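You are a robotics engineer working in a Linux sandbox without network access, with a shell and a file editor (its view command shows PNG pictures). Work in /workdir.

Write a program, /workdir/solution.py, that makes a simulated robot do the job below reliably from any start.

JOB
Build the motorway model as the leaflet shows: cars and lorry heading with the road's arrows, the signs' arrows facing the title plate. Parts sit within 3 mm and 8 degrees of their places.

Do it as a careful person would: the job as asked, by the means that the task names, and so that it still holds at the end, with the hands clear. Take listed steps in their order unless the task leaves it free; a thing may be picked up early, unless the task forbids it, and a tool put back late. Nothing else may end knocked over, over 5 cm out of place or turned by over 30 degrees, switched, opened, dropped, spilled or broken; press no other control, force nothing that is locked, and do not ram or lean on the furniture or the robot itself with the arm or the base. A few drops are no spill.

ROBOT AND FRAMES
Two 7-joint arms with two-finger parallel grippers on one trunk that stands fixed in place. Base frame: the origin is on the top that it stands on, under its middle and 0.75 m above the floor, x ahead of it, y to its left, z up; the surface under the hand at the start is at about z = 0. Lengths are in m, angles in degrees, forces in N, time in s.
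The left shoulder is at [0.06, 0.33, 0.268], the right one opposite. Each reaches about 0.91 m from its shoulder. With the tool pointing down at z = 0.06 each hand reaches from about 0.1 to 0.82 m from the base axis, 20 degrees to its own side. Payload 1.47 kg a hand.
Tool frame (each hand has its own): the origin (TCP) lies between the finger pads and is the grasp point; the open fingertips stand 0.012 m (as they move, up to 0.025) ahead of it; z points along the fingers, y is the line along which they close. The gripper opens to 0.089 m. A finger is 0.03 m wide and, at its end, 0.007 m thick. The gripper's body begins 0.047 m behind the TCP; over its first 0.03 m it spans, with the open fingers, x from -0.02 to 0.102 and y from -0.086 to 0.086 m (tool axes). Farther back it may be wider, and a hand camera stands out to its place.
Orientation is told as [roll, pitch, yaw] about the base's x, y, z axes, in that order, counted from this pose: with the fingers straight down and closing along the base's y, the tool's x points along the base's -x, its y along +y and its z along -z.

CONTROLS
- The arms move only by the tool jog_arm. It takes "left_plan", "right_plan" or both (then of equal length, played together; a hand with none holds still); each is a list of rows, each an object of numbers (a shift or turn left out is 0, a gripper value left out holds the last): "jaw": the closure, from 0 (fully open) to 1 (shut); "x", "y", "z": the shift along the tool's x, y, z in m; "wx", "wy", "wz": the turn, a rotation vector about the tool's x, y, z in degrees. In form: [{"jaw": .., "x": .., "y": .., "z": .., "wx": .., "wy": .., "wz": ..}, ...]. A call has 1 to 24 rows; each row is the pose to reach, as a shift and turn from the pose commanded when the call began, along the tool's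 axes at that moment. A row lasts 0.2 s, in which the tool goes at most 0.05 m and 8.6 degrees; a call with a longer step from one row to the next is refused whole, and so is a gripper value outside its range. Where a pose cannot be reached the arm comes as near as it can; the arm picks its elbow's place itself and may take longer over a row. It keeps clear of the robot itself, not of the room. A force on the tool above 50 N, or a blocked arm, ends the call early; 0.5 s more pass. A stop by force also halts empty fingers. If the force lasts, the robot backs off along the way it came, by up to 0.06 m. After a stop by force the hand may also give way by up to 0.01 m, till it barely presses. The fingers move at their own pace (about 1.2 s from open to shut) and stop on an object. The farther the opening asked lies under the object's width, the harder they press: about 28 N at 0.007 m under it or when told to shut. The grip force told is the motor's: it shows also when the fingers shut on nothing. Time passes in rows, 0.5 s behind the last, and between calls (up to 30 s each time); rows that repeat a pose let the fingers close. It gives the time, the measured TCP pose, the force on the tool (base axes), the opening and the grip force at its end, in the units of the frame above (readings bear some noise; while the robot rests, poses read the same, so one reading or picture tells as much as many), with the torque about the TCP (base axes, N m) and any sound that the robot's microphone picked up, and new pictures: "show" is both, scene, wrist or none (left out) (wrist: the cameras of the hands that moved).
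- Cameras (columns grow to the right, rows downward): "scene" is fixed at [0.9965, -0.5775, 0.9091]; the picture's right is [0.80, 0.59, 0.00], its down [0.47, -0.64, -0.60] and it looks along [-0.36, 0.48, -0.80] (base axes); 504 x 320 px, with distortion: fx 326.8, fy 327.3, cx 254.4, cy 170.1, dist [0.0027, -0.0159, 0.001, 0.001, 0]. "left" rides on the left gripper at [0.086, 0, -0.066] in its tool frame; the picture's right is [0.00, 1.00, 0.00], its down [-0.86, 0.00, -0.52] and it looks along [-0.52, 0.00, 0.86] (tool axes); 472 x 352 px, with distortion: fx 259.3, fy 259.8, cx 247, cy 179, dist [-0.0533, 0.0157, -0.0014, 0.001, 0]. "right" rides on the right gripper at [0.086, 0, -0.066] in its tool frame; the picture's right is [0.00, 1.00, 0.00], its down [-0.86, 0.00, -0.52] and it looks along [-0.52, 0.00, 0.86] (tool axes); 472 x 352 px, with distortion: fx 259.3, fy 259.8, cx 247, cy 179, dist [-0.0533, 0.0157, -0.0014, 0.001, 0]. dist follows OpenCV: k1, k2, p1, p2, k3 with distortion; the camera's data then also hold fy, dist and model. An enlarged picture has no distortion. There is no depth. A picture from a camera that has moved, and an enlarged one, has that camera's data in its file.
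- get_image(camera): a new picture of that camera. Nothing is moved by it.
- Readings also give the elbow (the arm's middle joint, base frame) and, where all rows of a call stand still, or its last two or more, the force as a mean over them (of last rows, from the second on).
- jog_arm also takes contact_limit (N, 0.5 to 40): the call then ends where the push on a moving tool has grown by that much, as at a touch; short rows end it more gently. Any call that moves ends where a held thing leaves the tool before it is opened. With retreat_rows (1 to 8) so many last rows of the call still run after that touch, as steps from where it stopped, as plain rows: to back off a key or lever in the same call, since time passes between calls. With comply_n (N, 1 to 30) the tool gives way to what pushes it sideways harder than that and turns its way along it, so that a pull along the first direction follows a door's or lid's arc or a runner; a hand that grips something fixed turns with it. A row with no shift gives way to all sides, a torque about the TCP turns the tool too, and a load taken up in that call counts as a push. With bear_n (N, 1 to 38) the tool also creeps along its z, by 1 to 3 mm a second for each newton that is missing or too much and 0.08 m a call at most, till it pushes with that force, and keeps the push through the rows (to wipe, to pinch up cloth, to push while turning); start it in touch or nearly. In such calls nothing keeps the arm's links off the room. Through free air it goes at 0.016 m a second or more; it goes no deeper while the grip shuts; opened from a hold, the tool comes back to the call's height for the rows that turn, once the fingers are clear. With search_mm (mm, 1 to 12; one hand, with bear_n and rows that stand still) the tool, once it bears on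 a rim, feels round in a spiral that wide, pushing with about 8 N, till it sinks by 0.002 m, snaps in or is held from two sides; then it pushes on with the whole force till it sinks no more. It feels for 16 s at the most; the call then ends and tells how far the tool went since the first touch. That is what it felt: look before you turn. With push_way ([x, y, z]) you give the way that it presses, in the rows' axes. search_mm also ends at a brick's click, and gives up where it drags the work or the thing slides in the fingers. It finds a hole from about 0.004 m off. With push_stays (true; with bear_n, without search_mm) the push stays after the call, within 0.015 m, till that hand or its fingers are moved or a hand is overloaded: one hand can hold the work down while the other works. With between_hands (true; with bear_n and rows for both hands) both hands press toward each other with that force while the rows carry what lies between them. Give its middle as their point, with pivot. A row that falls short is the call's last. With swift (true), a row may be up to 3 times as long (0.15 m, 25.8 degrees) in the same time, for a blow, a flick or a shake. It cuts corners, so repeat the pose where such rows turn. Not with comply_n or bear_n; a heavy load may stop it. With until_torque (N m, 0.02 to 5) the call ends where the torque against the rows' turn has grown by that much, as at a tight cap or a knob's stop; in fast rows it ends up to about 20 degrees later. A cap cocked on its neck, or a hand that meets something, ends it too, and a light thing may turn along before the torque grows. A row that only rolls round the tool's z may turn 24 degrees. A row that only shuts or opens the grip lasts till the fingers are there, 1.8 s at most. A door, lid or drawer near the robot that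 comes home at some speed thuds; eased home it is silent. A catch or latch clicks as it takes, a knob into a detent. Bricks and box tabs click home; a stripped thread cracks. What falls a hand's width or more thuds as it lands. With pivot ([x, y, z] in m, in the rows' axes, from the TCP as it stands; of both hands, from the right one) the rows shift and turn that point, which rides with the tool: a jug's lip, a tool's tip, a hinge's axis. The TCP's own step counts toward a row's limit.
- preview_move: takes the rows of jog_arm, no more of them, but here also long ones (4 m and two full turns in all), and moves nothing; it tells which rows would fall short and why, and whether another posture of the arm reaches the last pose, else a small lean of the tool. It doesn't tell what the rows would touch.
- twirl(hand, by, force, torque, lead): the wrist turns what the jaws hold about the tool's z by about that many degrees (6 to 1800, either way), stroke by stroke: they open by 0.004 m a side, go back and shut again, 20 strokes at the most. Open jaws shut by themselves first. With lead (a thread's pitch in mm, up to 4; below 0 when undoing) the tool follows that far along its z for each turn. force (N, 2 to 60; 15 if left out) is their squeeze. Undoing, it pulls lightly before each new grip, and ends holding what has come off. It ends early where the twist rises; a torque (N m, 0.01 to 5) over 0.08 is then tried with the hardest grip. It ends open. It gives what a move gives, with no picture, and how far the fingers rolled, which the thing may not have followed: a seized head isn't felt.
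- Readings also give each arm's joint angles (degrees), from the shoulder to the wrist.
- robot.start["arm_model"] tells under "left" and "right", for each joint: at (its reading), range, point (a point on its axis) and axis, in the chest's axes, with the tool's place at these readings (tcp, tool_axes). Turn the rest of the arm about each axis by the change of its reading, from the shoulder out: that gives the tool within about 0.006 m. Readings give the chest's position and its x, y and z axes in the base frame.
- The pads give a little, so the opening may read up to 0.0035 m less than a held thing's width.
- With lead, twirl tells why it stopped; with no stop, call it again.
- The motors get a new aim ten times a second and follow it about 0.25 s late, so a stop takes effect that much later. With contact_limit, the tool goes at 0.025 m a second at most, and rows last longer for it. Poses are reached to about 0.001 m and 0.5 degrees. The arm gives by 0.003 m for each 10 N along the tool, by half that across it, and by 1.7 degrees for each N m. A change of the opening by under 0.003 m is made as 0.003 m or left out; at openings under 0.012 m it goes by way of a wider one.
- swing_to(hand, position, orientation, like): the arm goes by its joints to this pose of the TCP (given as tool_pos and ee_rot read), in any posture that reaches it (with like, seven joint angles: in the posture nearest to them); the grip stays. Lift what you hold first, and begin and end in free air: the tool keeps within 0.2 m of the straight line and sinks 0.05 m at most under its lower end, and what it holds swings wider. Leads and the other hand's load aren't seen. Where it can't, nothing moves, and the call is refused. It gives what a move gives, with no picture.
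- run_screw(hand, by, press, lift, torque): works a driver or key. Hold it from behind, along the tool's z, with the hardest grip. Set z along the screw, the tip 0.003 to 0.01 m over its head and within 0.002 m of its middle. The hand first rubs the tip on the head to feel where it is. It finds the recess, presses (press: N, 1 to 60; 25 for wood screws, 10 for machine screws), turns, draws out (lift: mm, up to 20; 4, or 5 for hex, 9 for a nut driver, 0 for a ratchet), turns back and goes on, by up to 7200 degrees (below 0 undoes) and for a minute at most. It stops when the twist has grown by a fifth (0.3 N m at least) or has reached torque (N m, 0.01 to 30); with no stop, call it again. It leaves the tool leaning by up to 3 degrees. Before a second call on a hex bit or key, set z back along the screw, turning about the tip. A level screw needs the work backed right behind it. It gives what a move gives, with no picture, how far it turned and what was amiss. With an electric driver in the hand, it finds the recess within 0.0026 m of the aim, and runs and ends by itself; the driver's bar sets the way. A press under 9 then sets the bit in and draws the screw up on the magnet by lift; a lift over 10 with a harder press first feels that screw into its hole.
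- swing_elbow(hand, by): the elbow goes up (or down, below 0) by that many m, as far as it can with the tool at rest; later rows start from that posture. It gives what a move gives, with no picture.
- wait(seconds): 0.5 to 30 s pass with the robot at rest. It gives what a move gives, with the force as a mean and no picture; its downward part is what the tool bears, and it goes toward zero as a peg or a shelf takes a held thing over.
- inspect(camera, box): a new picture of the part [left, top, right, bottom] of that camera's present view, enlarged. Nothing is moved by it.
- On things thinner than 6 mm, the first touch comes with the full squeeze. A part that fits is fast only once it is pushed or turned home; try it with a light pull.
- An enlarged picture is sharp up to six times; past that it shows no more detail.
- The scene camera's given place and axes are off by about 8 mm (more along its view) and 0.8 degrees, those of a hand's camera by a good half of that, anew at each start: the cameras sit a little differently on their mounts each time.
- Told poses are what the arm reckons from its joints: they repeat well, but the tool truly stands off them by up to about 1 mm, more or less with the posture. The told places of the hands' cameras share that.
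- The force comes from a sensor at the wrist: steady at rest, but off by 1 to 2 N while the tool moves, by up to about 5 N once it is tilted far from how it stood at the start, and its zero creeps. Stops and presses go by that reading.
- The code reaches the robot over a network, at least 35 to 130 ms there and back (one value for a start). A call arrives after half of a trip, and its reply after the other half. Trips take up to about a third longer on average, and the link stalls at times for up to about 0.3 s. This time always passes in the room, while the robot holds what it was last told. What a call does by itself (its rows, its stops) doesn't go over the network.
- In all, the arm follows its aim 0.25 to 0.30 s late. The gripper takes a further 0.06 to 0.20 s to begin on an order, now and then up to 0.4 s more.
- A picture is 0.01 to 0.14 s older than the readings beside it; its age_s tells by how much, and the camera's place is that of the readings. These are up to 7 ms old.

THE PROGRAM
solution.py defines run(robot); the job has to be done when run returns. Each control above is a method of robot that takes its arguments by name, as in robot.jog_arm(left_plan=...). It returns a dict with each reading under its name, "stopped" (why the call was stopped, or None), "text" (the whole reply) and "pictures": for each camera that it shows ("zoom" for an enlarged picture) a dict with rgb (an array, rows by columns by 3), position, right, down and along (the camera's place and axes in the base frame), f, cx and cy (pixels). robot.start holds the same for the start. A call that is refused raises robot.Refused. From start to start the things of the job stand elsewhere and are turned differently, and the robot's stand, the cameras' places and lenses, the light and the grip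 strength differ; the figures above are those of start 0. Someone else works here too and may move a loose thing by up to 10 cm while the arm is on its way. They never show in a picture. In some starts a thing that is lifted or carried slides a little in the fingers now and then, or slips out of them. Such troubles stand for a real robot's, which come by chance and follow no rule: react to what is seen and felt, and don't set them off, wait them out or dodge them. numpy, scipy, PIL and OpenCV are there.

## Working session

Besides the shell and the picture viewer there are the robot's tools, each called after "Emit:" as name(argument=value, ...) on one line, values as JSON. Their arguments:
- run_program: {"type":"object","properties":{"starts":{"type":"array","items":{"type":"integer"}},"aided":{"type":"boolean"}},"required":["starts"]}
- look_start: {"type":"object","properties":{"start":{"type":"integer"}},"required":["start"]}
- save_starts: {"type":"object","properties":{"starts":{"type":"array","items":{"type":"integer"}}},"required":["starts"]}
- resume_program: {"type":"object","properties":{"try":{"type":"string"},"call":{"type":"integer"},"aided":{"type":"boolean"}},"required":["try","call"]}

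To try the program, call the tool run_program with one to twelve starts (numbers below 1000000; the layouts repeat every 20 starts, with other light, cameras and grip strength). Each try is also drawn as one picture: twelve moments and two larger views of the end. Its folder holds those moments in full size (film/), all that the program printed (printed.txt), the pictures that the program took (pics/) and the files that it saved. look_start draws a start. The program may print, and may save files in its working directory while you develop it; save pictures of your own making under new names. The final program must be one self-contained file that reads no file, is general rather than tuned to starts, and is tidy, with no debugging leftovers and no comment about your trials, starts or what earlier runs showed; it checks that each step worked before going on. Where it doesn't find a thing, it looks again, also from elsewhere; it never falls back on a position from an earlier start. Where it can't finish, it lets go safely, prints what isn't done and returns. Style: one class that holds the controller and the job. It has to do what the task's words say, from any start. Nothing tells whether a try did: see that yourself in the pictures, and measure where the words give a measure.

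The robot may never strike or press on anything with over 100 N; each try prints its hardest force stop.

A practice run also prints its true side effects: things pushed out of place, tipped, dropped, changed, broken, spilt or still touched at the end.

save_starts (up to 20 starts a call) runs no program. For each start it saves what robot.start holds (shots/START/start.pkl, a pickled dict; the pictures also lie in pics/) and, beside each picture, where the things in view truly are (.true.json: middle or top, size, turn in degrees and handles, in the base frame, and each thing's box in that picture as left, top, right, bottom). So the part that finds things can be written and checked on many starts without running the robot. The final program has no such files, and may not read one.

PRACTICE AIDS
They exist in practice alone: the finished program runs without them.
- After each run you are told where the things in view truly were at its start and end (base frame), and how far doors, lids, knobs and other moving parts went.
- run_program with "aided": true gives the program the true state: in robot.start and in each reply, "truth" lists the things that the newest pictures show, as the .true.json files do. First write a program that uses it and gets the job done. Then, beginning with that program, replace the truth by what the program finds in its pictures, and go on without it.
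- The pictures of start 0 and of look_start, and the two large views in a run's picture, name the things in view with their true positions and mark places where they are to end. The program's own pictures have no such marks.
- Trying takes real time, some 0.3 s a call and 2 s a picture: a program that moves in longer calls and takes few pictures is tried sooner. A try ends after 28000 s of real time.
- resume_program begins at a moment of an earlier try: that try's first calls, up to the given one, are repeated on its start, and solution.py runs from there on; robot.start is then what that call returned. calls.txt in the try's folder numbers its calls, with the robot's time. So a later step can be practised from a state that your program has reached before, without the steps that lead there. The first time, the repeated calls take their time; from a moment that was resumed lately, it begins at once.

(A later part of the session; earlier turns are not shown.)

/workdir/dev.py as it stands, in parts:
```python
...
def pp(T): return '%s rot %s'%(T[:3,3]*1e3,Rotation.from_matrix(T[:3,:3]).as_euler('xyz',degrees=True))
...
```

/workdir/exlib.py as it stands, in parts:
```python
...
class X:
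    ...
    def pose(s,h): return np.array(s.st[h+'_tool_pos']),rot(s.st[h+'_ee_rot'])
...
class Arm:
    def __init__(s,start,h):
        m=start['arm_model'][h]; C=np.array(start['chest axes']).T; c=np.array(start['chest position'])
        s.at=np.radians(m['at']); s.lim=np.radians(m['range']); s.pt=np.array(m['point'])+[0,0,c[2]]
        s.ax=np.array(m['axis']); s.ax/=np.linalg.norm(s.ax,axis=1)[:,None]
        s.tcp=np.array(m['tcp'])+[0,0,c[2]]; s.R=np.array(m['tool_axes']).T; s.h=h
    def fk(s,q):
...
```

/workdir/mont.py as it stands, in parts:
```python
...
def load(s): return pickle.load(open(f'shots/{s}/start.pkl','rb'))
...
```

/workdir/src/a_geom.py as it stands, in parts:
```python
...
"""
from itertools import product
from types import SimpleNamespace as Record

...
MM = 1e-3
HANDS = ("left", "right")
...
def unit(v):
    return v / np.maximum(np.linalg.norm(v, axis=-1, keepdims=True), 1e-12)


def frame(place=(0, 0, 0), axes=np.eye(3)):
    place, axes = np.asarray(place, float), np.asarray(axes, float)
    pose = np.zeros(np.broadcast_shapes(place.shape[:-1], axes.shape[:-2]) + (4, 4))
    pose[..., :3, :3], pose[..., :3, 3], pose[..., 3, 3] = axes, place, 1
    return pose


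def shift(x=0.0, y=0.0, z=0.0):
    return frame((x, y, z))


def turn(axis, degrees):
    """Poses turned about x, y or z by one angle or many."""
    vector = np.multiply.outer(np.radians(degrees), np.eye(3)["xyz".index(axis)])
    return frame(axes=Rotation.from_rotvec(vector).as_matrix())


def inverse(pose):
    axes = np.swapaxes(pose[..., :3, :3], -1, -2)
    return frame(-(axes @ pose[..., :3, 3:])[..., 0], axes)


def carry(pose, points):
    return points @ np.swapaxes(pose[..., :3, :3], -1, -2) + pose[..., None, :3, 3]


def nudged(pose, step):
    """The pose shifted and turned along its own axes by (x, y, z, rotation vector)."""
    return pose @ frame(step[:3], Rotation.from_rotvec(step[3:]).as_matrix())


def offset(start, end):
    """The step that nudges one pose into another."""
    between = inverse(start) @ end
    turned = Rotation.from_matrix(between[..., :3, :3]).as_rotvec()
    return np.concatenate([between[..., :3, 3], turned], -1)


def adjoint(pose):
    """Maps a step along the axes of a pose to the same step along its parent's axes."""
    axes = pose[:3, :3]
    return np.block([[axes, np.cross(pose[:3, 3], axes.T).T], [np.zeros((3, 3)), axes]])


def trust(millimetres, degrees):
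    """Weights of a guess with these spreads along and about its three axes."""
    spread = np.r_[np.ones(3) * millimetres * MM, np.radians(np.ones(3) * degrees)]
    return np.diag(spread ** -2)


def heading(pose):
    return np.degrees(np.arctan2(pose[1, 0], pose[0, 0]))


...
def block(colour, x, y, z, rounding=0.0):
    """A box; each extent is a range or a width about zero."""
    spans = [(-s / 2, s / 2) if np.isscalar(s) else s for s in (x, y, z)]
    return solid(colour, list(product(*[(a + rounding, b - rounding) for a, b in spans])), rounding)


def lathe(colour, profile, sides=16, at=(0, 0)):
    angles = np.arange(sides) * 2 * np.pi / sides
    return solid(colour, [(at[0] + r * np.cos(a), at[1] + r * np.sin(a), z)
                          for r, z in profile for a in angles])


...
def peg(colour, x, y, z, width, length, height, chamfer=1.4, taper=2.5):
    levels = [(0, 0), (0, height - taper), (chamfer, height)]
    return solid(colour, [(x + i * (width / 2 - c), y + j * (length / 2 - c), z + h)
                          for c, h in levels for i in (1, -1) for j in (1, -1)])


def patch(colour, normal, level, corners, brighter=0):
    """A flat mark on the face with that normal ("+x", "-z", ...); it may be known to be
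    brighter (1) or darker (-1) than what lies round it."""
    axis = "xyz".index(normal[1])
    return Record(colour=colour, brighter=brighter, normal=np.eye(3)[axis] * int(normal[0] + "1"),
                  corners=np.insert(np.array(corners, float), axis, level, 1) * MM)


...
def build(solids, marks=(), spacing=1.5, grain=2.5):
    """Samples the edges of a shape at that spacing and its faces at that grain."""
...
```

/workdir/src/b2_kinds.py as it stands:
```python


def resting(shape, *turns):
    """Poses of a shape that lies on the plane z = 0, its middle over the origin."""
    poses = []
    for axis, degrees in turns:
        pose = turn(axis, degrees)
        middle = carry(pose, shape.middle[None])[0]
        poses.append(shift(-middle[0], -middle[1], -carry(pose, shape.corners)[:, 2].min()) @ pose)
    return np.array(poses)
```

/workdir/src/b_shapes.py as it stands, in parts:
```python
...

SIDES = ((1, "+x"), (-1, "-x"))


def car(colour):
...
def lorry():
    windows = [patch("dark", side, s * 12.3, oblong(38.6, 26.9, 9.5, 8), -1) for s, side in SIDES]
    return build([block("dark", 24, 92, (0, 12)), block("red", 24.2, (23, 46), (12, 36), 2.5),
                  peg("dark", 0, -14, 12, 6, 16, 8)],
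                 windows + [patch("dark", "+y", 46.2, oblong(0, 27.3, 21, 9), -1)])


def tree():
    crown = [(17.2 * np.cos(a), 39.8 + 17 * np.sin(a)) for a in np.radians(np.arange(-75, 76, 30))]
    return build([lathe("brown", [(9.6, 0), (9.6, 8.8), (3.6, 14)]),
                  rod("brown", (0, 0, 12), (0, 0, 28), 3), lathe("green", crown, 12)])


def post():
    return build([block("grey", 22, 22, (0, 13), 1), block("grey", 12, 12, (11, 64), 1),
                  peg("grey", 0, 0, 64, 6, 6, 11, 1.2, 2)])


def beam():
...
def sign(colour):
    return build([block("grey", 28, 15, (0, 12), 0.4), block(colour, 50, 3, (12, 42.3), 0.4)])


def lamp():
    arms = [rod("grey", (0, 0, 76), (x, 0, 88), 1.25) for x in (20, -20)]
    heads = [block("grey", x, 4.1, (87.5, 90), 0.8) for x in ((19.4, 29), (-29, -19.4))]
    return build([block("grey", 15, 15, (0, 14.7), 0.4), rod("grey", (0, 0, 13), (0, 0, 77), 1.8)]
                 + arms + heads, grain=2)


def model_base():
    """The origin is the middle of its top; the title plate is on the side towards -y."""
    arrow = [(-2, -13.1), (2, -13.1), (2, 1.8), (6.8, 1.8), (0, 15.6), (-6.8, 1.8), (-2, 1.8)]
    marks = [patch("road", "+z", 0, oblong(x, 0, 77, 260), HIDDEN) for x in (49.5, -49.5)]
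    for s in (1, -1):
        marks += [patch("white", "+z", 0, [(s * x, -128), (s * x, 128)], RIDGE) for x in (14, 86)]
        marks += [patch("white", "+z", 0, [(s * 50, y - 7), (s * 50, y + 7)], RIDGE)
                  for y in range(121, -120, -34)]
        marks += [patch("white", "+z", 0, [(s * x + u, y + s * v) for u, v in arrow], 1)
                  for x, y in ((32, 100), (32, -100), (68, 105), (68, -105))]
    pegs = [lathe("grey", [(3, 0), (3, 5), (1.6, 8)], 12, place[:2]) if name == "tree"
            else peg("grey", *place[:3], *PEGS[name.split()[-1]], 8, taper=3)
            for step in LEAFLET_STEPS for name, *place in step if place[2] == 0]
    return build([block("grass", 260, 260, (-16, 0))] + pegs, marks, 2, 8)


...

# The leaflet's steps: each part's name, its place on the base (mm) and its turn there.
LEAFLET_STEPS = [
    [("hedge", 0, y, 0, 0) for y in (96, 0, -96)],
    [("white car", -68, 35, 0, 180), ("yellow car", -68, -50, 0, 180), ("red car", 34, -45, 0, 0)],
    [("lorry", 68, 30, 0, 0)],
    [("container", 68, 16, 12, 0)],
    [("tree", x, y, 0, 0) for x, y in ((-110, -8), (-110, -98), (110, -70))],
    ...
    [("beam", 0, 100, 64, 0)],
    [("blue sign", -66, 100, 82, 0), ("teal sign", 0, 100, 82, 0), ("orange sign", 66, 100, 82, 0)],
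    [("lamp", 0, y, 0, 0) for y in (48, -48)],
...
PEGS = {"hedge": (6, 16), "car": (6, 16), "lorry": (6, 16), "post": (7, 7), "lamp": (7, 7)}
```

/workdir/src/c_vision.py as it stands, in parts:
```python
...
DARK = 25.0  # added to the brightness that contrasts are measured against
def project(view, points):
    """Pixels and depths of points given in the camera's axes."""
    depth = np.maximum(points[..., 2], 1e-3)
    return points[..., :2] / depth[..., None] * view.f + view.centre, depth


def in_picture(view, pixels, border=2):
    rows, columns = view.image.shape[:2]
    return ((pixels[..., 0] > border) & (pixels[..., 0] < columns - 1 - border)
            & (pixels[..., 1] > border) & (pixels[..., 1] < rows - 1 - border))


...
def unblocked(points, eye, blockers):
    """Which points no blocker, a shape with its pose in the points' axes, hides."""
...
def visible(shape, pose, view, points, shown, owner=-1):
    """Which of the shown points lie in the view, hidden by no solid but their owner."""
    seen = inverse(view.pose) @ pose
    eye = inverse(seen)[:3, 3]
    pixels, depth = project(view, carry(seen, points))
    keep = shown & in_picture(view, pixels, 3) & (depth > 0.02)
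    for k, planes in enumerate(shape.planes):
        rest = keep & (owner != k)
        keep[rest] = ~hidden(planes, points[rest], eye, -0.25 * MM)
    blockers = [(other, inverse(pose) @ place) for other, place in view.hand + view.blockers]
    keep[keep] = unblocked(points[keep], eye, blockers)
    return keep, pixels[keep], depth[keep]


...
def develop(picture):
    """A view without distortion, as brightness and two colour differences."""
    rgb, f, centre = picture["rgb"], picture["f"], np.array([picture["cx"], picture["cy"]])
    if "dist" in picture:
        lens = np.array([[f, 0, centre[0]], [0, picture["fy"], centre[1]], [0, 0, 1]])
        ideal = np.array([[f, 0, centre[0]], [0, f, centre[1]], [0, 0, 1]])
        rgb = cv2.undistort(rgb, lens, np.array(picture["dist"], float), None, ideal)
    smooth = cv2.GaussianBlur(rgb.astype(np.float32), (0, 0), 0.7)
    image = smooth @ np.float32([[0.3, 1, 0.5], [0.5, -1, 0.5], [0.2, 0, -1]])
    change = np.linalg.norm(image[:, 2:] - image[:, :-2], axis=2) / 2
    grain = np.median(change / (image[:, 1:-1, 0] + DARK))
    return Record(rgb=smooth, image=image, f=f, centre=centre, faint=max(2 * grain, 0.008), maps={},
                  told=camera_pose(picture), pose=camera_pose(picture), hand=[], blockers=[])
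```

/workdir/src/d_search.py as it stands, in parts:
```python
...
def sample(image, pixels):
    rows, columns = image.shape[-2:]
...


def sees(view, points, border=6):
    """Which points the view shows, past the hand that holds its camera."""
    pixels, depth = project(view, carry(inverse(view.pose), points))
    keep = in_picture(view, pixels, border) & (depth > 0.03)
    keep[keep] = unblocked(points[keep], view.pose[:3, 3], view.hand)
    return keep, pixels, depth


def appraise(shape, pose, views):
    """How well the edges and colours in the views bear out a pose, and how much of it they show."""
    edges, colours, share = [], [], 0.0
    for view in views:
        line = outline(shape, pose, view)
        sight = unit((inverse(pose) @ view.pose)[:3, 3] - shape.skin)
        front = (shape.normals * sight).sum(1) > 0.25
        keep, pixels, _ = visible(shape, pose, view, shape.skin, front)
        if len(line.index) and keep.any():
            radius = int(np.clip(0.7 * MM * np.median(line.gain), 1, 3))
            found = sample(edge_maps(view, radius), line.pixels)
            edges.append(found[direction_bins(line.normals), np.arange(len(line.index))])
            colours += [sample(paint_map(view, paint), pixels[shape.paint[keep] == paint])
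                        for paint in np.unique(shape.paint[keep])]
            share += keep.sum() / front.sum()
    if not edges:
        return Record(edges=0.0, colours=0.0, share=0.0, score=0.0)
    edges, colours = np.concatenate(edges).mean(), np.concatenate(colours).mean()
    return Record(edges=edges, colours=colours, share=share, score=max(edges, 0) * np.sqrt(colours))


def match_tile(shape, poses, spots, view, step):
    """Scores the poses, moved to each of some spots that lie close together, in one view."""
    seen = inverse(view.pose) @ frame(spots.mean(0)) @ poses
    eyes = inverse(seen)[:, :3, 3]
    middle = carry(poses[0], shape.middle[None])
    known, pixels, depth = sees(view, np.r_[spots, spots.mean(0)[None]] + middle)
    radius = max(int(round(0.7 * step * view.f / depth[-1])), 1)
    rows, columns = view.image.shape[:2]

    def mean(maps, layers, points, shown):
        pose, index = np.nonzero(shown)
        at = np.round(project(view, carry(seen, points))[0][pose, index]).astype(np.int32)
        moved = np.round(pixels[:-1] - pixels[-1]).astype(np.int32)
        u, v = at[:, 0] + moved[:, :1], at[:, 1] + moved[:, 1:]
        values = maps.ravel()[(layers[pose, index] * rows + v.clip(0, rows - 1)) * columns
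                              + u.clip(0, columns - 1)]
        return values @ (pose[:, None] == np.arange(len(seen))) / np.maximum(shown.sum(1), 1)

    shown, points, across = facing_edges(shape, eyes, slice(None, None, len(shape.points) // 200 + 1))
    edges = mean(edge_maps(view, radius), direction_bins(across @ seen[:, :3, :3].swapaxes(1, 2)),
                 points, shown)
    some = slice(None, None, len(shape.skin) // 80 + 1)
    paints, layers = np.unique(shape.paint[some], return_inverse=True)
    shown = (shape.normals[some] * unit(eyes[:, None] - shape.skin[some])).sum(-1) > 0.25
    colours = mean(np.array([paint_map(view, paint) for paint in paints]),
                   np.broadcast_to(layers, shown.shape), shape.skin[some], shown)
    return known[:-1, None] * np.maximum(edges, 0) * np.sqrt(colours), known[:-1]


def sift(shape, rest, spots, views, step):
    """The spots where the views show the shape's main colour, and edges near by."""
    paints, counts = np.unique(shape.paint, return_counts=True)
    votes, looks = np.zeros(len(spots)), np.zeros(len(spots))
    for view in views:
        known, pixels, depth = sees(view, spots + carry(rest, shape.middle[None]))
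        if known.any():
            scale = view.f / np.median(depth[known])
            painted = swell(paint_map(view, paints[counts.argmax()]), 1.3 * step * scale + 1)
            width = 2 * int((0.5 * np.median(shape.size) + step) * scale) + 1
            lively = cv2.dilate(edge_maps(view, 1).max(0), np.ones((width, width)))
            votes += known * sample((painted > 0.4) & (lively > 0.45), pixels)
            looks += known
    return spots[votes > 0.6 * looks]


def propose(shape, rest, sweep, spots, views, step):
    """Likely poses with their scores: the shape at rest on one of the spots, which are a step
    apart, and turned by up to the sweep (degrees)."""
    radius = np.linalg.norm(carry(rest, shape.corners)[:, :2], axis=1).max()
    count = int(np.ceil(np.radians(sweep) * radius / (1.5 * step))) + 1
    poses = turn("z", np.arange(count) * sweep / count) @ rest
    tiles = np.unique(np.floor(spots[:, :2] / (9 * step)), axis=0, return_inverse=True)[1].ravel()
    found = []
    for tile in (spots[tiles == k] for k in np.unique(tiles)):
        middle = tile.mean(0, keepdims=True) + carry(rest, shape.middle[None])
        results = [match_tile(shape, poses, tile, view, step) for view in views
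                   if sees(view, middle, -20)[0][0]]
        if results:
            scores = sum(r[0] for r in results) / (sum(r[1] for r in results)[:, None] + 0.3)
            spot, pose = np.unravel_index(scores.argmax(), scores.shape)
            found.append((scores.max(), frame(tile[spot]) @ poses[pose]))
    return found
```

View /workdir/v/a.png

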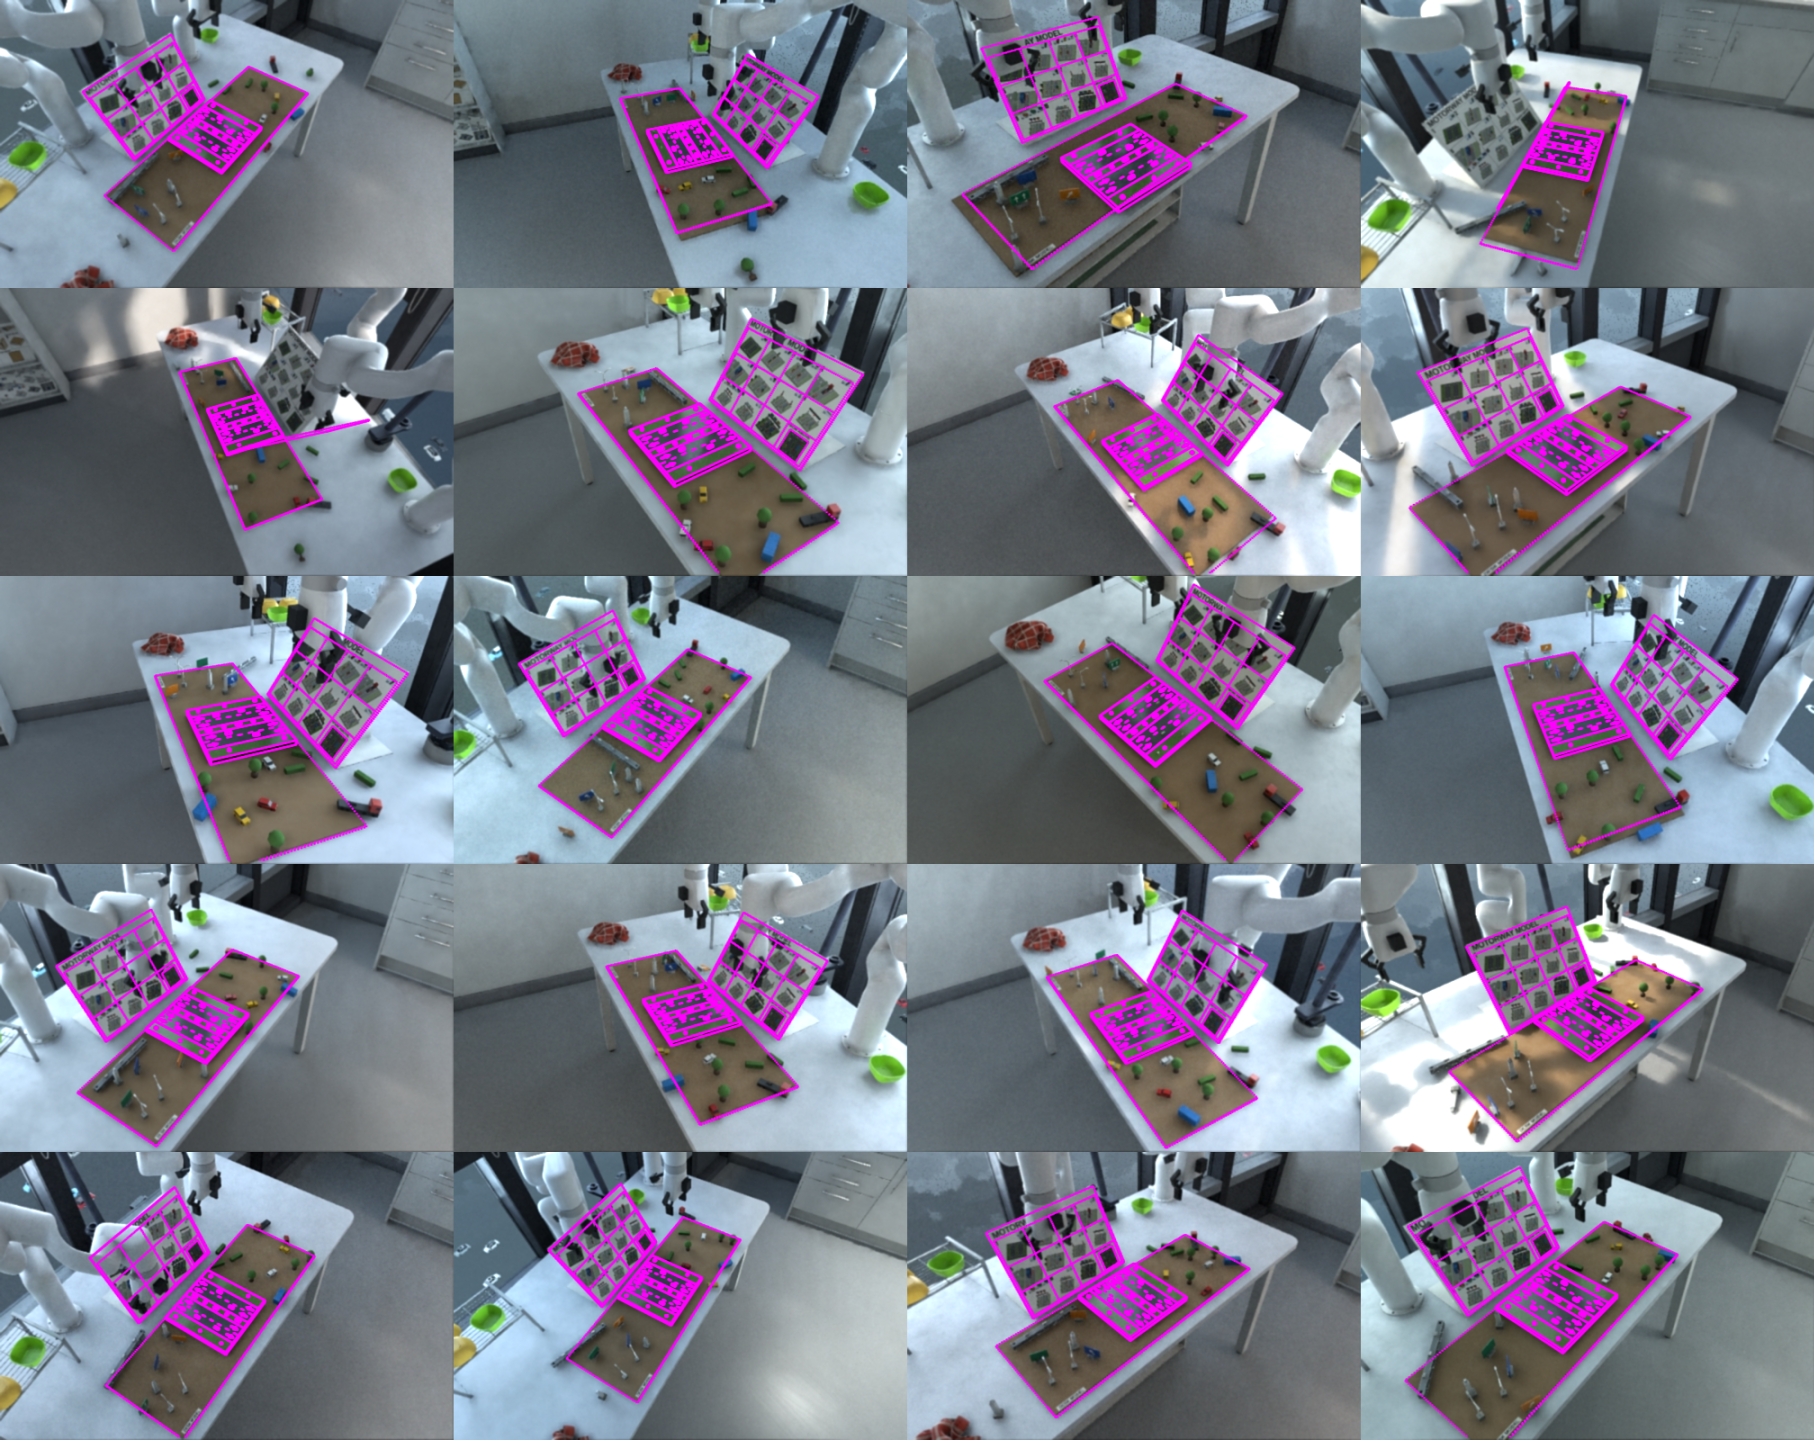

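```bash
cd /workdir; python3 - <<'E'
s=open('src/a_geom.py').read()
s=s.replace("from itertools import product\n","from functools import lru_cache\nfrom itertools import product\n")
s=s.replace('''def trust(millimetres, degrees):
    """Weights of a guess with these spreads along and about its three axes."""
    spread = np.r_[np.ones(3) * millimetres * MM, np.radians(np.ones(3) * degrees)]
    return np.diag(spread ** -2)


def heading(pose):
    return np.degrees(np.arctan2(pose[1, 0], pose[0, 0]))
''','''def trust(millimetres, degrees, pose=np.eye(4)):
    """Weights of a guessed pose with these spreads along and about its parent's axes."""
    spread = np.r_[np.ones(3) * millimetres * MM, np.radians(np.ones(3) * degrees)]
    return adjoint(pose).T @ np.diag(spread ** -2) @ adjoint(pose)


def apart(start, end):
    """The distance and the angle (degrees) between poses."""
    step = offset(start, end)
    return np.linalg.norm(step[..., :3], axis=-1), np.degrees(np.linalg.norm(step[..., 3:], axis=-1))


def heading(pose):
    return np.degrees(np.arctan2(pose[..., 1, 0], pose[..., 0, 0]))


def grid(centre, reach, step):
    """Level points a step apart that reach so far along x and y from the centre."""
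    x, y = (np.arange(-(r // step), r // step + 1) * step for r in np.ones(2) * reach)
    return np.stack(np.meshgrid(x, y, 0), -1).reshape(-1, 3) + centre
''')
s=s.replace('''    return pose @ frame(step[:3], Rotation.from_rotvec(step[3:]).as_matrix())''','''    return pose @ frame(step[..., :3], Rotation.from_rotvec(step[..., 3:]).as_matrix())''')
s=s.replace('''    return Record(
        planes=planes, corners=corners[ConvexHull(corners).vertices],
        middle=(corners.min(0) + corners.max(0)) / 2, size=np.ptp(corners, axis=0),
        skin=np.concatenate(points), normals=np.concatenate(normals), paint=np.concatenate(colours),
        points=start[edge] + part_way * (end - start)[edge], along=unit(end - start)[edge],
        one=one[edge], two=two[edge], out=out[edge], rounding=rounding[edge], sharp=sharp[edge],
        brighter=brighter[edge], owner=owner[edge], edge=edge)
''','''    samples = start[edge] + part_way * (end - start)[edge]
    cloud = np.concatenate([samples + (rounding[:, None] * out)[edge], *points])
    return Record(
        planes=planes, corners=corners[ConvexHull(corners).vertices],
        box=np.array([[corners.min(0), corners.max(0)]]), size=np.ptp(corners, axis=0),
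        middle=(corners.min(0) + corners.max(0)) / 2,
        cloud=cloud[np.unique(np.floor(cloud / (4 * MM)), axis=0, return_index=True)[1]],
        skin=np.concatenate(points), normals=np.concatenate(normals), paint=np.concatenate(colours),
        points=samples, along=unit(end - start)[edge], one=one[edge], two=two[edge], out=out[edge],
        rounding=rounding[edge], sharp=sharp[edge], brighter=brighter[edge], owner=owner[edge])


def middle_of(shape, pose):
    return carry(pose, shape.middle[None])[..., 0, :]


def resting(shape, turned):
    """The turned shape on the plane z = 0, its middle over the origin."""
    x, y, _ = middle_of(shape, turned)
    return shift(-x, -y, -carry(turned, shape.corners)[:, 2].min()) @ turned


def box_gap(points, boxes):
    """The distance of points from the nearest of some boxes, each given by two corners."""
    points, nearest = np.moveaxis(points, -1, 0).astype(np.float32, order="C"), np.inf
    for low, high in boxes.astype(np.float32):
        nearest = np.minimum(nearest, sum((p - p.clip(a, b)) ** 2 for p, a, b in zip(points, low, high)))
    return np.sqrt(nearest)
''')
open('src/a_geom.py','w').write(s)

s=open('src/b_shapes.py').read()
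s=s.replace('''    pegs = [lathe("grey", [(3, 0), (3, 5), (1.6, 8)], 12, place[:2]) if name == "tree"
            else peg("grey", *place[:3], *PEGS[name.split()[-1]], 8, taper=3)
            for step in LEAFLET_STEPS for name, *place in step if place[2] == 0]
    return build([block("grass", 260, 260, (-16, 0))] + pegs, marks, 2, 8)
''','''    return build([block("grass", 260, 260, (-16, 0))], marks, 2, 8)


def base_pegs():
    return build([lathe("grey", [(3, 0), (3, 5), (1.6, 8)], 12, (x, y)) if name == "tree" else
                  peg("grey", x, y, 0, *((7, 7) if name in ("post", "lamp") else (6, 16)), 8)
                  for step in STEPS for name, x, y, z, _ in step if z == 0])
''')
a=s.index("# The leaflet's steps"); steps=s[a:s.index("PEGS = ")]; s=s[:a].rstrip()+"\n"
steps=steps.replace("LEAFLET_STEPS","STEPS").replace("teal sign","green sign")
s=s.replace('SIDES = ((1, "+x"), (-1, "-x"))\n',steps+'SIDES = ((1, "+x"), (-1, "-x"))\n')
s+='''

def kind(shape, folds, lying, holds, alike=(), mark=None, tips=None, peg_height=8):
    """A kind of part.

    folds: how many ways round it fits its place (12 for a round one).
    lying: the turns by which it may lie, besides standing.
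    holds: for each pair of faces to grip, the axis across them, their distance, their extents
        along the other two axes, and a cost.
    alike: turns that leave its outline much the same.
    mark: a face, its level and a line across what tells the turns apart: a socket or an arrow.
    tips: the axis about which it falls upright by itself when it is let go leaning."""
    about = frame(shape.middle)
    leans = [turn(tips, angle) for angle in (25, -25)] if tips else []
    return Record(
        shape=shape, folds=folds, turns=turn("z", np.arange(folds) * 360 / folds), holds=holds,
        rests=[resting(shape, turn(*way)) for way in [("z", 0), *lying]],
        leans=[resting(shape, lean) for lean in leans],
        alike=[about @ turn(*way) @ inverse(about) for way in [("z", 0), *alike]],
        mark=mark and patch("dark", *mark), peg_height=peg_height * MM, grips=None)


def kit():
    sides = [("y", 90), ("y", -90), ("y", 180)]
    socket = ("-z", 0, [(0, -21), (0, 21)])
    kinds = {
        "hedge": kind(build([block("green", 16, 56, (0, 16), 2)]), 2, sides[::2],
                      [("x", 16, (-20, 20), (2, 14), 0), ("y", 56, (-6, 6), (2, 14), 1)],
                      sides, socket, "y"),
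        "lorry": kind(lorry(), 1, sides[:2] + [("x", 160)],
                      [("x", 24, (-20, 30), (0, 12), 0), ("x", 24, (25, 44), (12, 34), 0),
                       ("z", 36, (-10, 10), (25, 44), 1)], tips="y"),
        "container": kind(build([block("blue", 23.1, 61, (0, 25.9))]), 2, sides[::2] + [("x", 90)],
                          [("x", 23, (-20, 20), (0, 26), 0), ("y", 61, (-11, 11), (0, 26), 0.5)],
                          sides, socket, "y"),
        "tree": kind(tree(), 12, [("y", 78)], [("x", 34, (-4, 4), (36, 44), 0)]),
        "post": kind(post(), 4, [("y", 96)],
                     [("x", 12, (-5, 5), (16, 62), 0), ("z", 75, (-2, 2), (-2, 2), 2)]),
        "beam": kind(beam(), 2, [("x", 90)],
                     [("y", 16, (-45, 45), (0, 18), 0), ("z", 18, (12, 54), (-7, 7), 2)],
                     tips="x", peg_height=11),
        "lamp": kind(lamp(), 2, [("x", 93)],
                     [("y", 3.6, (-1, 1), (48, 86), 0), ("x", 3.6, (-1, 1), (20, 70), 1),
                      ("x", 15, (-7, 7), (0, 14), 1)]),
    }
    for colour in ("white", "yellow", "red"):
        kinds[colour + " car"] = kind(
            car(colour), 1, sides, [("x", 18, (-18, 18), (1.4, 9.4), 0), ("y", 44, (-7, 7), (1.4, 9.4), 1)],
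            [("z", 180), ("y", 180), ("x", 180)], tips="y")
    for name, colour in (("blue", "blue"), ("green", "teal"), ("orange", "orange")):
        kinds[name + " sign"] = kind(
            sign(colour), 1, [("x", 101)],
            [("y", 3, (-20, 20), (15, 42), 0), ("x", 50, (-1, 1), (13, 42), 1.5)],
            [("z", 180)], ("-y", -1.5, [(-20, 28), (20, 28)]))
    return kinds
'''
open('src/b_shapes.py','w').write(s)

s=open('src/d_search.py').read()
a=s.index('def sees('); b=s.index('def appraise(')
s=s[:a]+'''def sees(view, points, border=6):
    """Which points near the table the view shows past what blocks it."""
    if view.clear is None:
        rows, columns = view.image.shape[:2]
        pixels = np.stack(np.meshgrid(np.arange(0, columns, 4), np.arange(0, rows, 4)), -1)
        rays = np.insert((pixels - view.centre) / view.f, 2, 1, -1) @ view.pose[:3, :3].T
        eye = view.pose[:3, 3]
        ground = eye + rays * (eye[2] - 0.025) / np.maximum(-rays[..., 2:], 0.1)
        view.clear = unblocked(ground.reshape(-1, 3), eye, view.blockers).reshape(pixels.shape[:2])
    pixels, depth = project(view, carry(inverse(view.pose), points))
    return in_picture(view, pixels, border) & sample(view.clear, pixels / 4), pixels, depth


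'''+s[b:]
s=s.replace('''    middle = carry(poses[0], shape.middle[None])
    known, pixels, depth = sees(view, np.r_[spots, spots.mean(0)[None]] + middle)''','''    known, pixels, depth = sees(view, np.r_[spots, spots.mean(0)[None]] + middle_of(shape, poses[0]))''')
s=s.replace("spots + carry(rest, shape.middle[None])","spots + middle_of(shape, rest)").replace("+ carry(rest, shape.middle[None])","+ middle_of(shape, rest)")
s=s.replace('''        results = [match_tile(shape, poses, tile, view, step) for view in views
                   if sees(view, middle, -20)[0][0]]''','''        results = [match_tile(shape, poses, tile, view, step) for view in views
                   if sees(view, tile + middle_of(shape, rest))[0].any()]''').replace("        middle = tile.mean(0, keepdims=True) + middle_of(shape, rest)\n","")
s+='''

def mark_contrast(kind, pose, views):
    """How unevenly bright the line of a kind's mark is; None where no view shows it well."""
    start, end = kind.mark.corners
    across = np.cross(unit(end - start), kind.mark.normal) * MM
    line = np.linspace(start, end, 15)
    points = np.concatenate([line + k * across for k in (-1.5, 0, 1.5)])
    best, contrast = 0.6, None
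    for view in views:
        sight = (inverse(pose) @ view.pose)[:3, 3] - line[7]
        facing = unit(sight) @ kind.mark.normal
        detail = facing * view.f * MM / np.linalg.norm(sight)
        keep, pixels, _ = visible(kind.shape, pose, view, points, np.ones(len(points), bool))
        if facing > 0.4 and detail > best and keep.all():
            light = sample(view.image[..., 0], pixels).reshape(3, -1).mean(0)
            uneven = light - np.linspace(light[:2].mean(), light[-2:].mean(), len(light))
            best, contrast = detail, np.ptp(uneven) / (light.mean() + DARK)
    return contrast
'''
open('src/d_search.py','w').write(s)
s=open('src/c_vision.py').read()
s=s.replace("for other, place in view.hand + view.blockers]","for other, place in view.blockers]").replace("hand=[], blockers=[])","blockers=[], clear=None)")
open('src/c_vision.py','w').write(s)
E
rm src/b2_kinds.py
cat > src/e_arms.py <<'E'


# ---------------------------------------------------------------- arms and grippers

FULL_OPENING = 0.089
PLAY = 0.011  # how much wider than a part the fingers open
# Boxes round the gripper's body, the wrist and the camera (mm, tool axes, the half with y > 0).
BODY = [((-27, 0, -100), (27, 54, -47)), ((-40, 0, -165), (40, 55, -100)),
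        ((-46, 0, -290), (46, 46, -165)), ((-62, 0, -127), (-34, 20, -83)),
        ((70, 0, -106), (114, 20, -63)), ((27, 0, -135), (90, 10, -90))]


def arm_model(start, name):
    model = start["arm_model"][name]
    chest = frame(start["chest position"], np.transpose(start["chest axes"]))
    return Record(zero=np.radians(model["at"]), limits=np.radians(model["range"]).T,
                  points=carry(chest, np.array(model["point"])),
                  axes=unit(np.array(model["axis"]) @ chest[:3, :3].T),
                  tool=chest @ frame(model["tcp"], np.transpose(model["tool_axes"])))


def forward(arm, joints):
    """For rows of joint angles: the tool's pose, and a point and the axis of each joint."""
    turns = ((joints - arm.zero)[..., None] * arm.axes).reshape(-1, 3)
    turns = Rotation.from_rotvec(turns).as_matrix().reshape(-1, 7, 3, 3)
    axes, place = np.tile(np.eye(3), (len(joints), 1, 1)), np.zeros(3)
    points, directions = [], []
    for k in range(7):
        points.append(axes @ arm.points[k] + place), directions.append(axes @ arm.axes[k])
        axes = axes @ turns[:, k]
        place = points[-1] - axes @ arm.points[k]
    return frame(place, axes) @ arm.tool, np.stack(points, 1), np.stack(directions, 1)


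def reach(arm, tools, near=None):
    """Joint angles for tool poses, elbow up, and the strain of each posture (infinite where
    the pose is out of reach). The search sets out from the joints near, if they are given."""
    if near is None:
        x, y = (tools[:, :3, 3] - 0.2 * tools[:, :3, 2] - arm.points[0]).T[:2]
        joints = np.tile([0, 0.3, 0, 1.5, 0, 1.2, 0], (len(tools), 1))
        joints[:, 0] = np.arctan2(y, x) * arm.axes[0, 2]
        roll = inverse(forward(arm, joints)[0]) @ tools
        joints[:, 6] = (np.arctan2(roll[:, 1, 0] - roll[:, 0, 1], roll[:, 0, 0] + roll[:, 1, 1])
                        * (arm.axes[6] @ arm.tool[:3, 2]))
    else:
        joints = np.array(np.broadcast_to(near, (len(tools), 7)))
    for _ in range(12):
        now, points, axes = forward(arm, joints)
        error = np.c_[tools[:, :3, 3] - now[:, :3, 3],
                      0.15 * np.cross(now[:, :3, :3], tools[:, :3, :3], axis=1).sum(2)]
        slopes = np.concatenate([np.cross(axes, now[:, None, :3, 3] - points), 0.3 * axes], 2)
        slopes[:, 2] = 0
        square = slopes.swapaxes(1, 2) @ slopes
        step = (slopes @ np.linalg.solve(square + 1e-4 * np.eye(6), error[..., None]))[..., 0]
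        joints += step / np.maximum(np.abs(step).max(1, keepdims=True) / 0.5, 1)
        joints[:, 3] = np.minimum(joints[:, 3], np.radians(151))
    if near is None:
        joints = (joints + np.pi) % (2 * np.pi) - np.pi
    spare = np.minimum(joints - arm.limits[0], arm.limits[1] - joints).min(1)
    agility = np.sqrt(np.abs(np.linalg.eigvalsh(square)[:, 0]))
    strain = 0.5 * shortfall(spare / np.radians(20)) + 0.3 * shortfall(agility / 0.06)
    return joints, np.where((np.linalg.norm(error, axis=1) < MM) & (spare > 0), strain, np.inf)


def links(arm, joints):
    """Points along the middle of the upper arm and the forearm."""
    points = forward(arm, joints)[1]
    return np.concatenate([np.linspace(points[:, 1], points[:, 2], 9, axis=1)[:, 2:],
                           np.linspace(points[:, 3], points[:, 4], 9, axis=1)], 1)


def shortfall(share):
    """The cost of having only this share of the room that is wished."""
    return (1 / np.clip(share, 0.05, 1) - 1) ** 2


def finger_boxes(opening):
    """Boxes round one finger, from its pad back to its knuckle."""
    half = opening / 2 / MM
    swing = np.arcsin((half - 9) / 55)
    tip, knuckle = 55 * np.cos(swing) - 29.7, 38 + 55 * np.sin(swing + 0.54)
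    return np.array([((-16, half, tip - 41), (16, half + 7, tip)),
                     ((-9, half, tip - 41), (9, half + 13, tip - 9)),
                     ((-15, half, tip - 75), (15, half + 18, tip - 39)),
                     ((-8, half, tip - 75), (8, half + 33, tip - 46)),
                     ((-8, half, -90), (8, knuckle, tip - 57))]) * MM


def gripper(shut, opened=0.0, drawn_back=0.0):
    """Boxes round the half of the gripper with y > 0, as it opens and then draws back."""
    one, two = finger_boxes(shut), finger_boxes(max(opened, shut))
    fingers = np.stack([np.minimum(one, two)[:, 0], np.maximum(one, two)[:, 1]], 1)
    boxes = np.concatenate([fingers, np.array(BODY) * MM])
    boxes[:, 0, 2] -= drawn_back
    return boxes


def lattice(boxes):
    """Points on the gripper's boxes and on their mirror images."""
    points = np.concatenate([
        list(product(*[np.linspace(a, b, 2 + int((b - a) / step)) for a, b in box.T]))
        for box, step in zip(boxes, [0.02] + [0.06] * len(boxes))])
    return np.concatenate([points, points * [1, -1, 1]])


def gripper_gap(points, boxes):
    """The distance of points, in tool axes, from the gripper."""
    return box_gap(np.where([False, True, False], np.abs(points), points), boxes)


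@lru_cache(None)
def fingers(millimetres):
    """The shape of both fingers at this opening, as far as they block the camera."""
    return build([block("dark", x, sorted(side * y), z) for side in (1, -1)
                  for x, y, z in finger_boxes(millimetres * MM).swapaxes(1, 2) / MM], (), 10, 20)


def grips_of(kind):
    """All ways to hold a kind of part: the tool's pose in the part's axes, the width and a cost
    that grows as the pads get less of the faces, or get them off balance."""
    if kind.grips is None:
        found = [grips for hold in kind.holds for tilt, flip in product(range(-180, 180, 15), (0, 180))
                 for grips in [grips_at(kind.shape, hold, tilt, flip)]]
        kind.grips = Record(**dict(zip(("pose", "width", "cost"), map(np.concatenate, zip(*found)))))
    return kind.grips


def grips_at(shape, hold, tilt, flip):
    name, width, one, two, extra = hold
    axis = "xyz".index(name)
    face = np.array(list(product(*[np.linspace(a, b, 2 + int((b - a) / 2.5)) for a, b in (one, two)])))
    face = np.insert(face, axis, shape.middle[axis] / MM if name == "z" else 0, 1)
    if name == "z":
        face[:, 2] = width / 2
    across = {"x": turn("z", 90), "y": np.eye(4), "z": turn("x", 90)}[name]
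    axes = (across @ turn("y", 180 + tilt) @ turn("z", flip))[:3, :3]
    x, _, z = ((face - face.mean(0)) @ axes).T
    steps = int((x.max() + 10) / 6)
    aside, depth = np.array(list(product(
        np.arange(-steps, steps + 1) * 6.0,
        np.arange(z.min() + 2.5, z.max() + 13, max(1.5, z.max() / 6))))).T
    bite = np.minimum(15 - np.abs(x - aside[:, None]), depth[:, None] - z)
    touch = (bite > 0) & (depth[:, None] - z < 40)
    count = np.maximum(touch.sum(1), 1)
    most = len(face) * min(1, 30 / (one[1] - one[0])) * min(1, 40 / (two[1] - two[0]))
    lever = np.linalg.norm(touch @ face[:, :2] / count[:, None], axis=1)
    cost = (extra + 1.2 * np.maximum(1 - count / most, 0) + (lever / 20) ** 2
            + (3.5 / np.maximum((bite * touch).max(1), 0.1)) ** 2
            + 0.3 * ((touch @ x / count - aside) / 15) ** 2 + 0.004 * np.abs(depth))
    tip = finger_boxes(width * MM)[0, 1, 2]
    places = (face.mean(0) + np.outer(aside, axes[:, 0]) + np.outer(depth, axes[:, 2])) * MM
    keep = cost < extra + 4
    return frame(places[keep] - tip * axes[:, 2], axes), np.full(keep.sum(), width * MM), cost[keep]
E
python3 - <<'E'
import os; os.chdir('/workdir')
import sys; sys.path.insert(0,'.')
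from dev import *
from mont import load
t=time.time(); K=kit(); print(time.time()-t)
for n,k in K.items():
    t=time.time(); g=grips_of(k); i=g.cost.argmin(); print(n,len(g.cost),len(k.shape.cloud),'%.2f'%(time.time()-t),'%.2f'%g.cost[i],pp(g.pose[i]))
st=load(0)
for h in HANDS:
    arm=arm_model(st,h); print(pp(forward(arm,np.radians([st[h+'_joint angles']]))[0][0]))
    s=arm.points[0]
    for tilt in (0,20,-30,60):
      for z in (.03,.13,.3):
        T=np.array([shift(s[0]+r,s[1],z)@turn('y',180-tilt)@turn('z',90) for r in np.arange(.15,.9,.05)])
        t=time.time(); q,c=reach(arm,T)
        if h=='left': print(tilt,z,c.round(1),'%.3f'%(time.time()-t))
print(len(lattice(gripper(.02,.03,.06))))
E
```

```text
0.09993505477905273
hedge 11156 244 0.04 0.10 [-0.    -7.596 -5.157] rot [-0. 30. 90.]
lorry 13312 572 0.06 0.10 [-0.    -5.088 -8.467] rot [-0. 15. 90.]
container 12872 384 0.06 0.12 [-0.    -4.285 20.423] rot [-180.   30.  -90.]
tree 3408 377 0.01 0.09 [ -0.    -11.223  28.777] rot [-0. 45. 90.]
post 8740 282 0.03 0.13 [ 0.     3.886 32.269] rot [ -0. -30.  90.]
beam 9816 1240 0.09 0.11 [-6.346  0.    -1.992] rot [ 0. 30.  0.]
lamp 15844 172 0.05 0.12 [-7.454  0.    59.546] rot [ 0. 45.  0.]
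white car 10020 221 0.03 0.11 [-0.    -7.245 17.949] rot [-180.   30.  -90.]
yellow car 10020 221 0.03 0.11 [-0.    -7.245 17.949] rot [-180.   30.  -90.]
red car 10020 221 0.03 0.11 [-0.    -7.245 17.949] rot [-180.   30.  -90.]
blue sign 11396 303 0.04 0.13 [ 8.878  0.    33.625] rot [180. -60. 180.]
green sign 11396 303 0.04 0.13 [ 8.878  0.    33.625] rot [180. -60. 180.]
orange sign 11396 303 0.04 0.13 [ 8.878  0.    33.625] rot [180. -60. 180.]
[364.967 141.428 343.416] rot [-179.986   -0.006 -179.905]
0 0.03 [inf inf inf inf inf  0.  0.  0.  0.  0.  0.  0. inf inf inf] 0.004
0 0.13 [inf inf inf inf 0.  0.  0.  0.  0.  0.  0.  0.1 inf inf inf] 0.003
0 0.3 [0.  0.  0.  0.  0.  0.  0.  0.  0.  0.  0.2 inf inf inf inf] 0.003
20 0.03 [ inf  inf  inf  inf  inf  inf 68.3  2.3  0.3  0.   0.   0.   0.   0.7  inf] 0.003
20 0.13 [inf inf inf inf inf inf 0.  0.  0.  0.  0.  0.  0.  4.6 inf] 0.003
20 0.3 [inf inf inf inf 0.  0.  0.  0.  0.  0.  0.  0.  0.2 inf inf] 0.003
-30 0.03 [inf inf  0.  0.  0.  0.  0.  0.  0. inf inf inf inf inf inf] 0.003
-30 0.13 [inf inf  0.  0.  0.  0.  0.  0.  0. inf inf inf inf inf inf] 0.003
-30 0.3 [ 0.  0.  0.  0.  0.  0.  0.  0. inf inf inf inf inf inf inf] 0.003
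60 0.03 [inf inf inf inf inf inf inf 0.  0.  0.  0.  0.  0.  0.  0.9] 0.003
60 0.13 [inf inf inf inf inf inf inf inf 0.  0.  0.  0.  0.  0.1 5.2] 0.003
60 0.3 [  inf   inf   inf   inf   inf   inf   inf   inf   1.7   1.4   1.9   5.9 108.3   4.6   0.2] 0.003
[ 417.764 -199.168  320.458] rot [ 179.943    0.004 -179.946]
408
```

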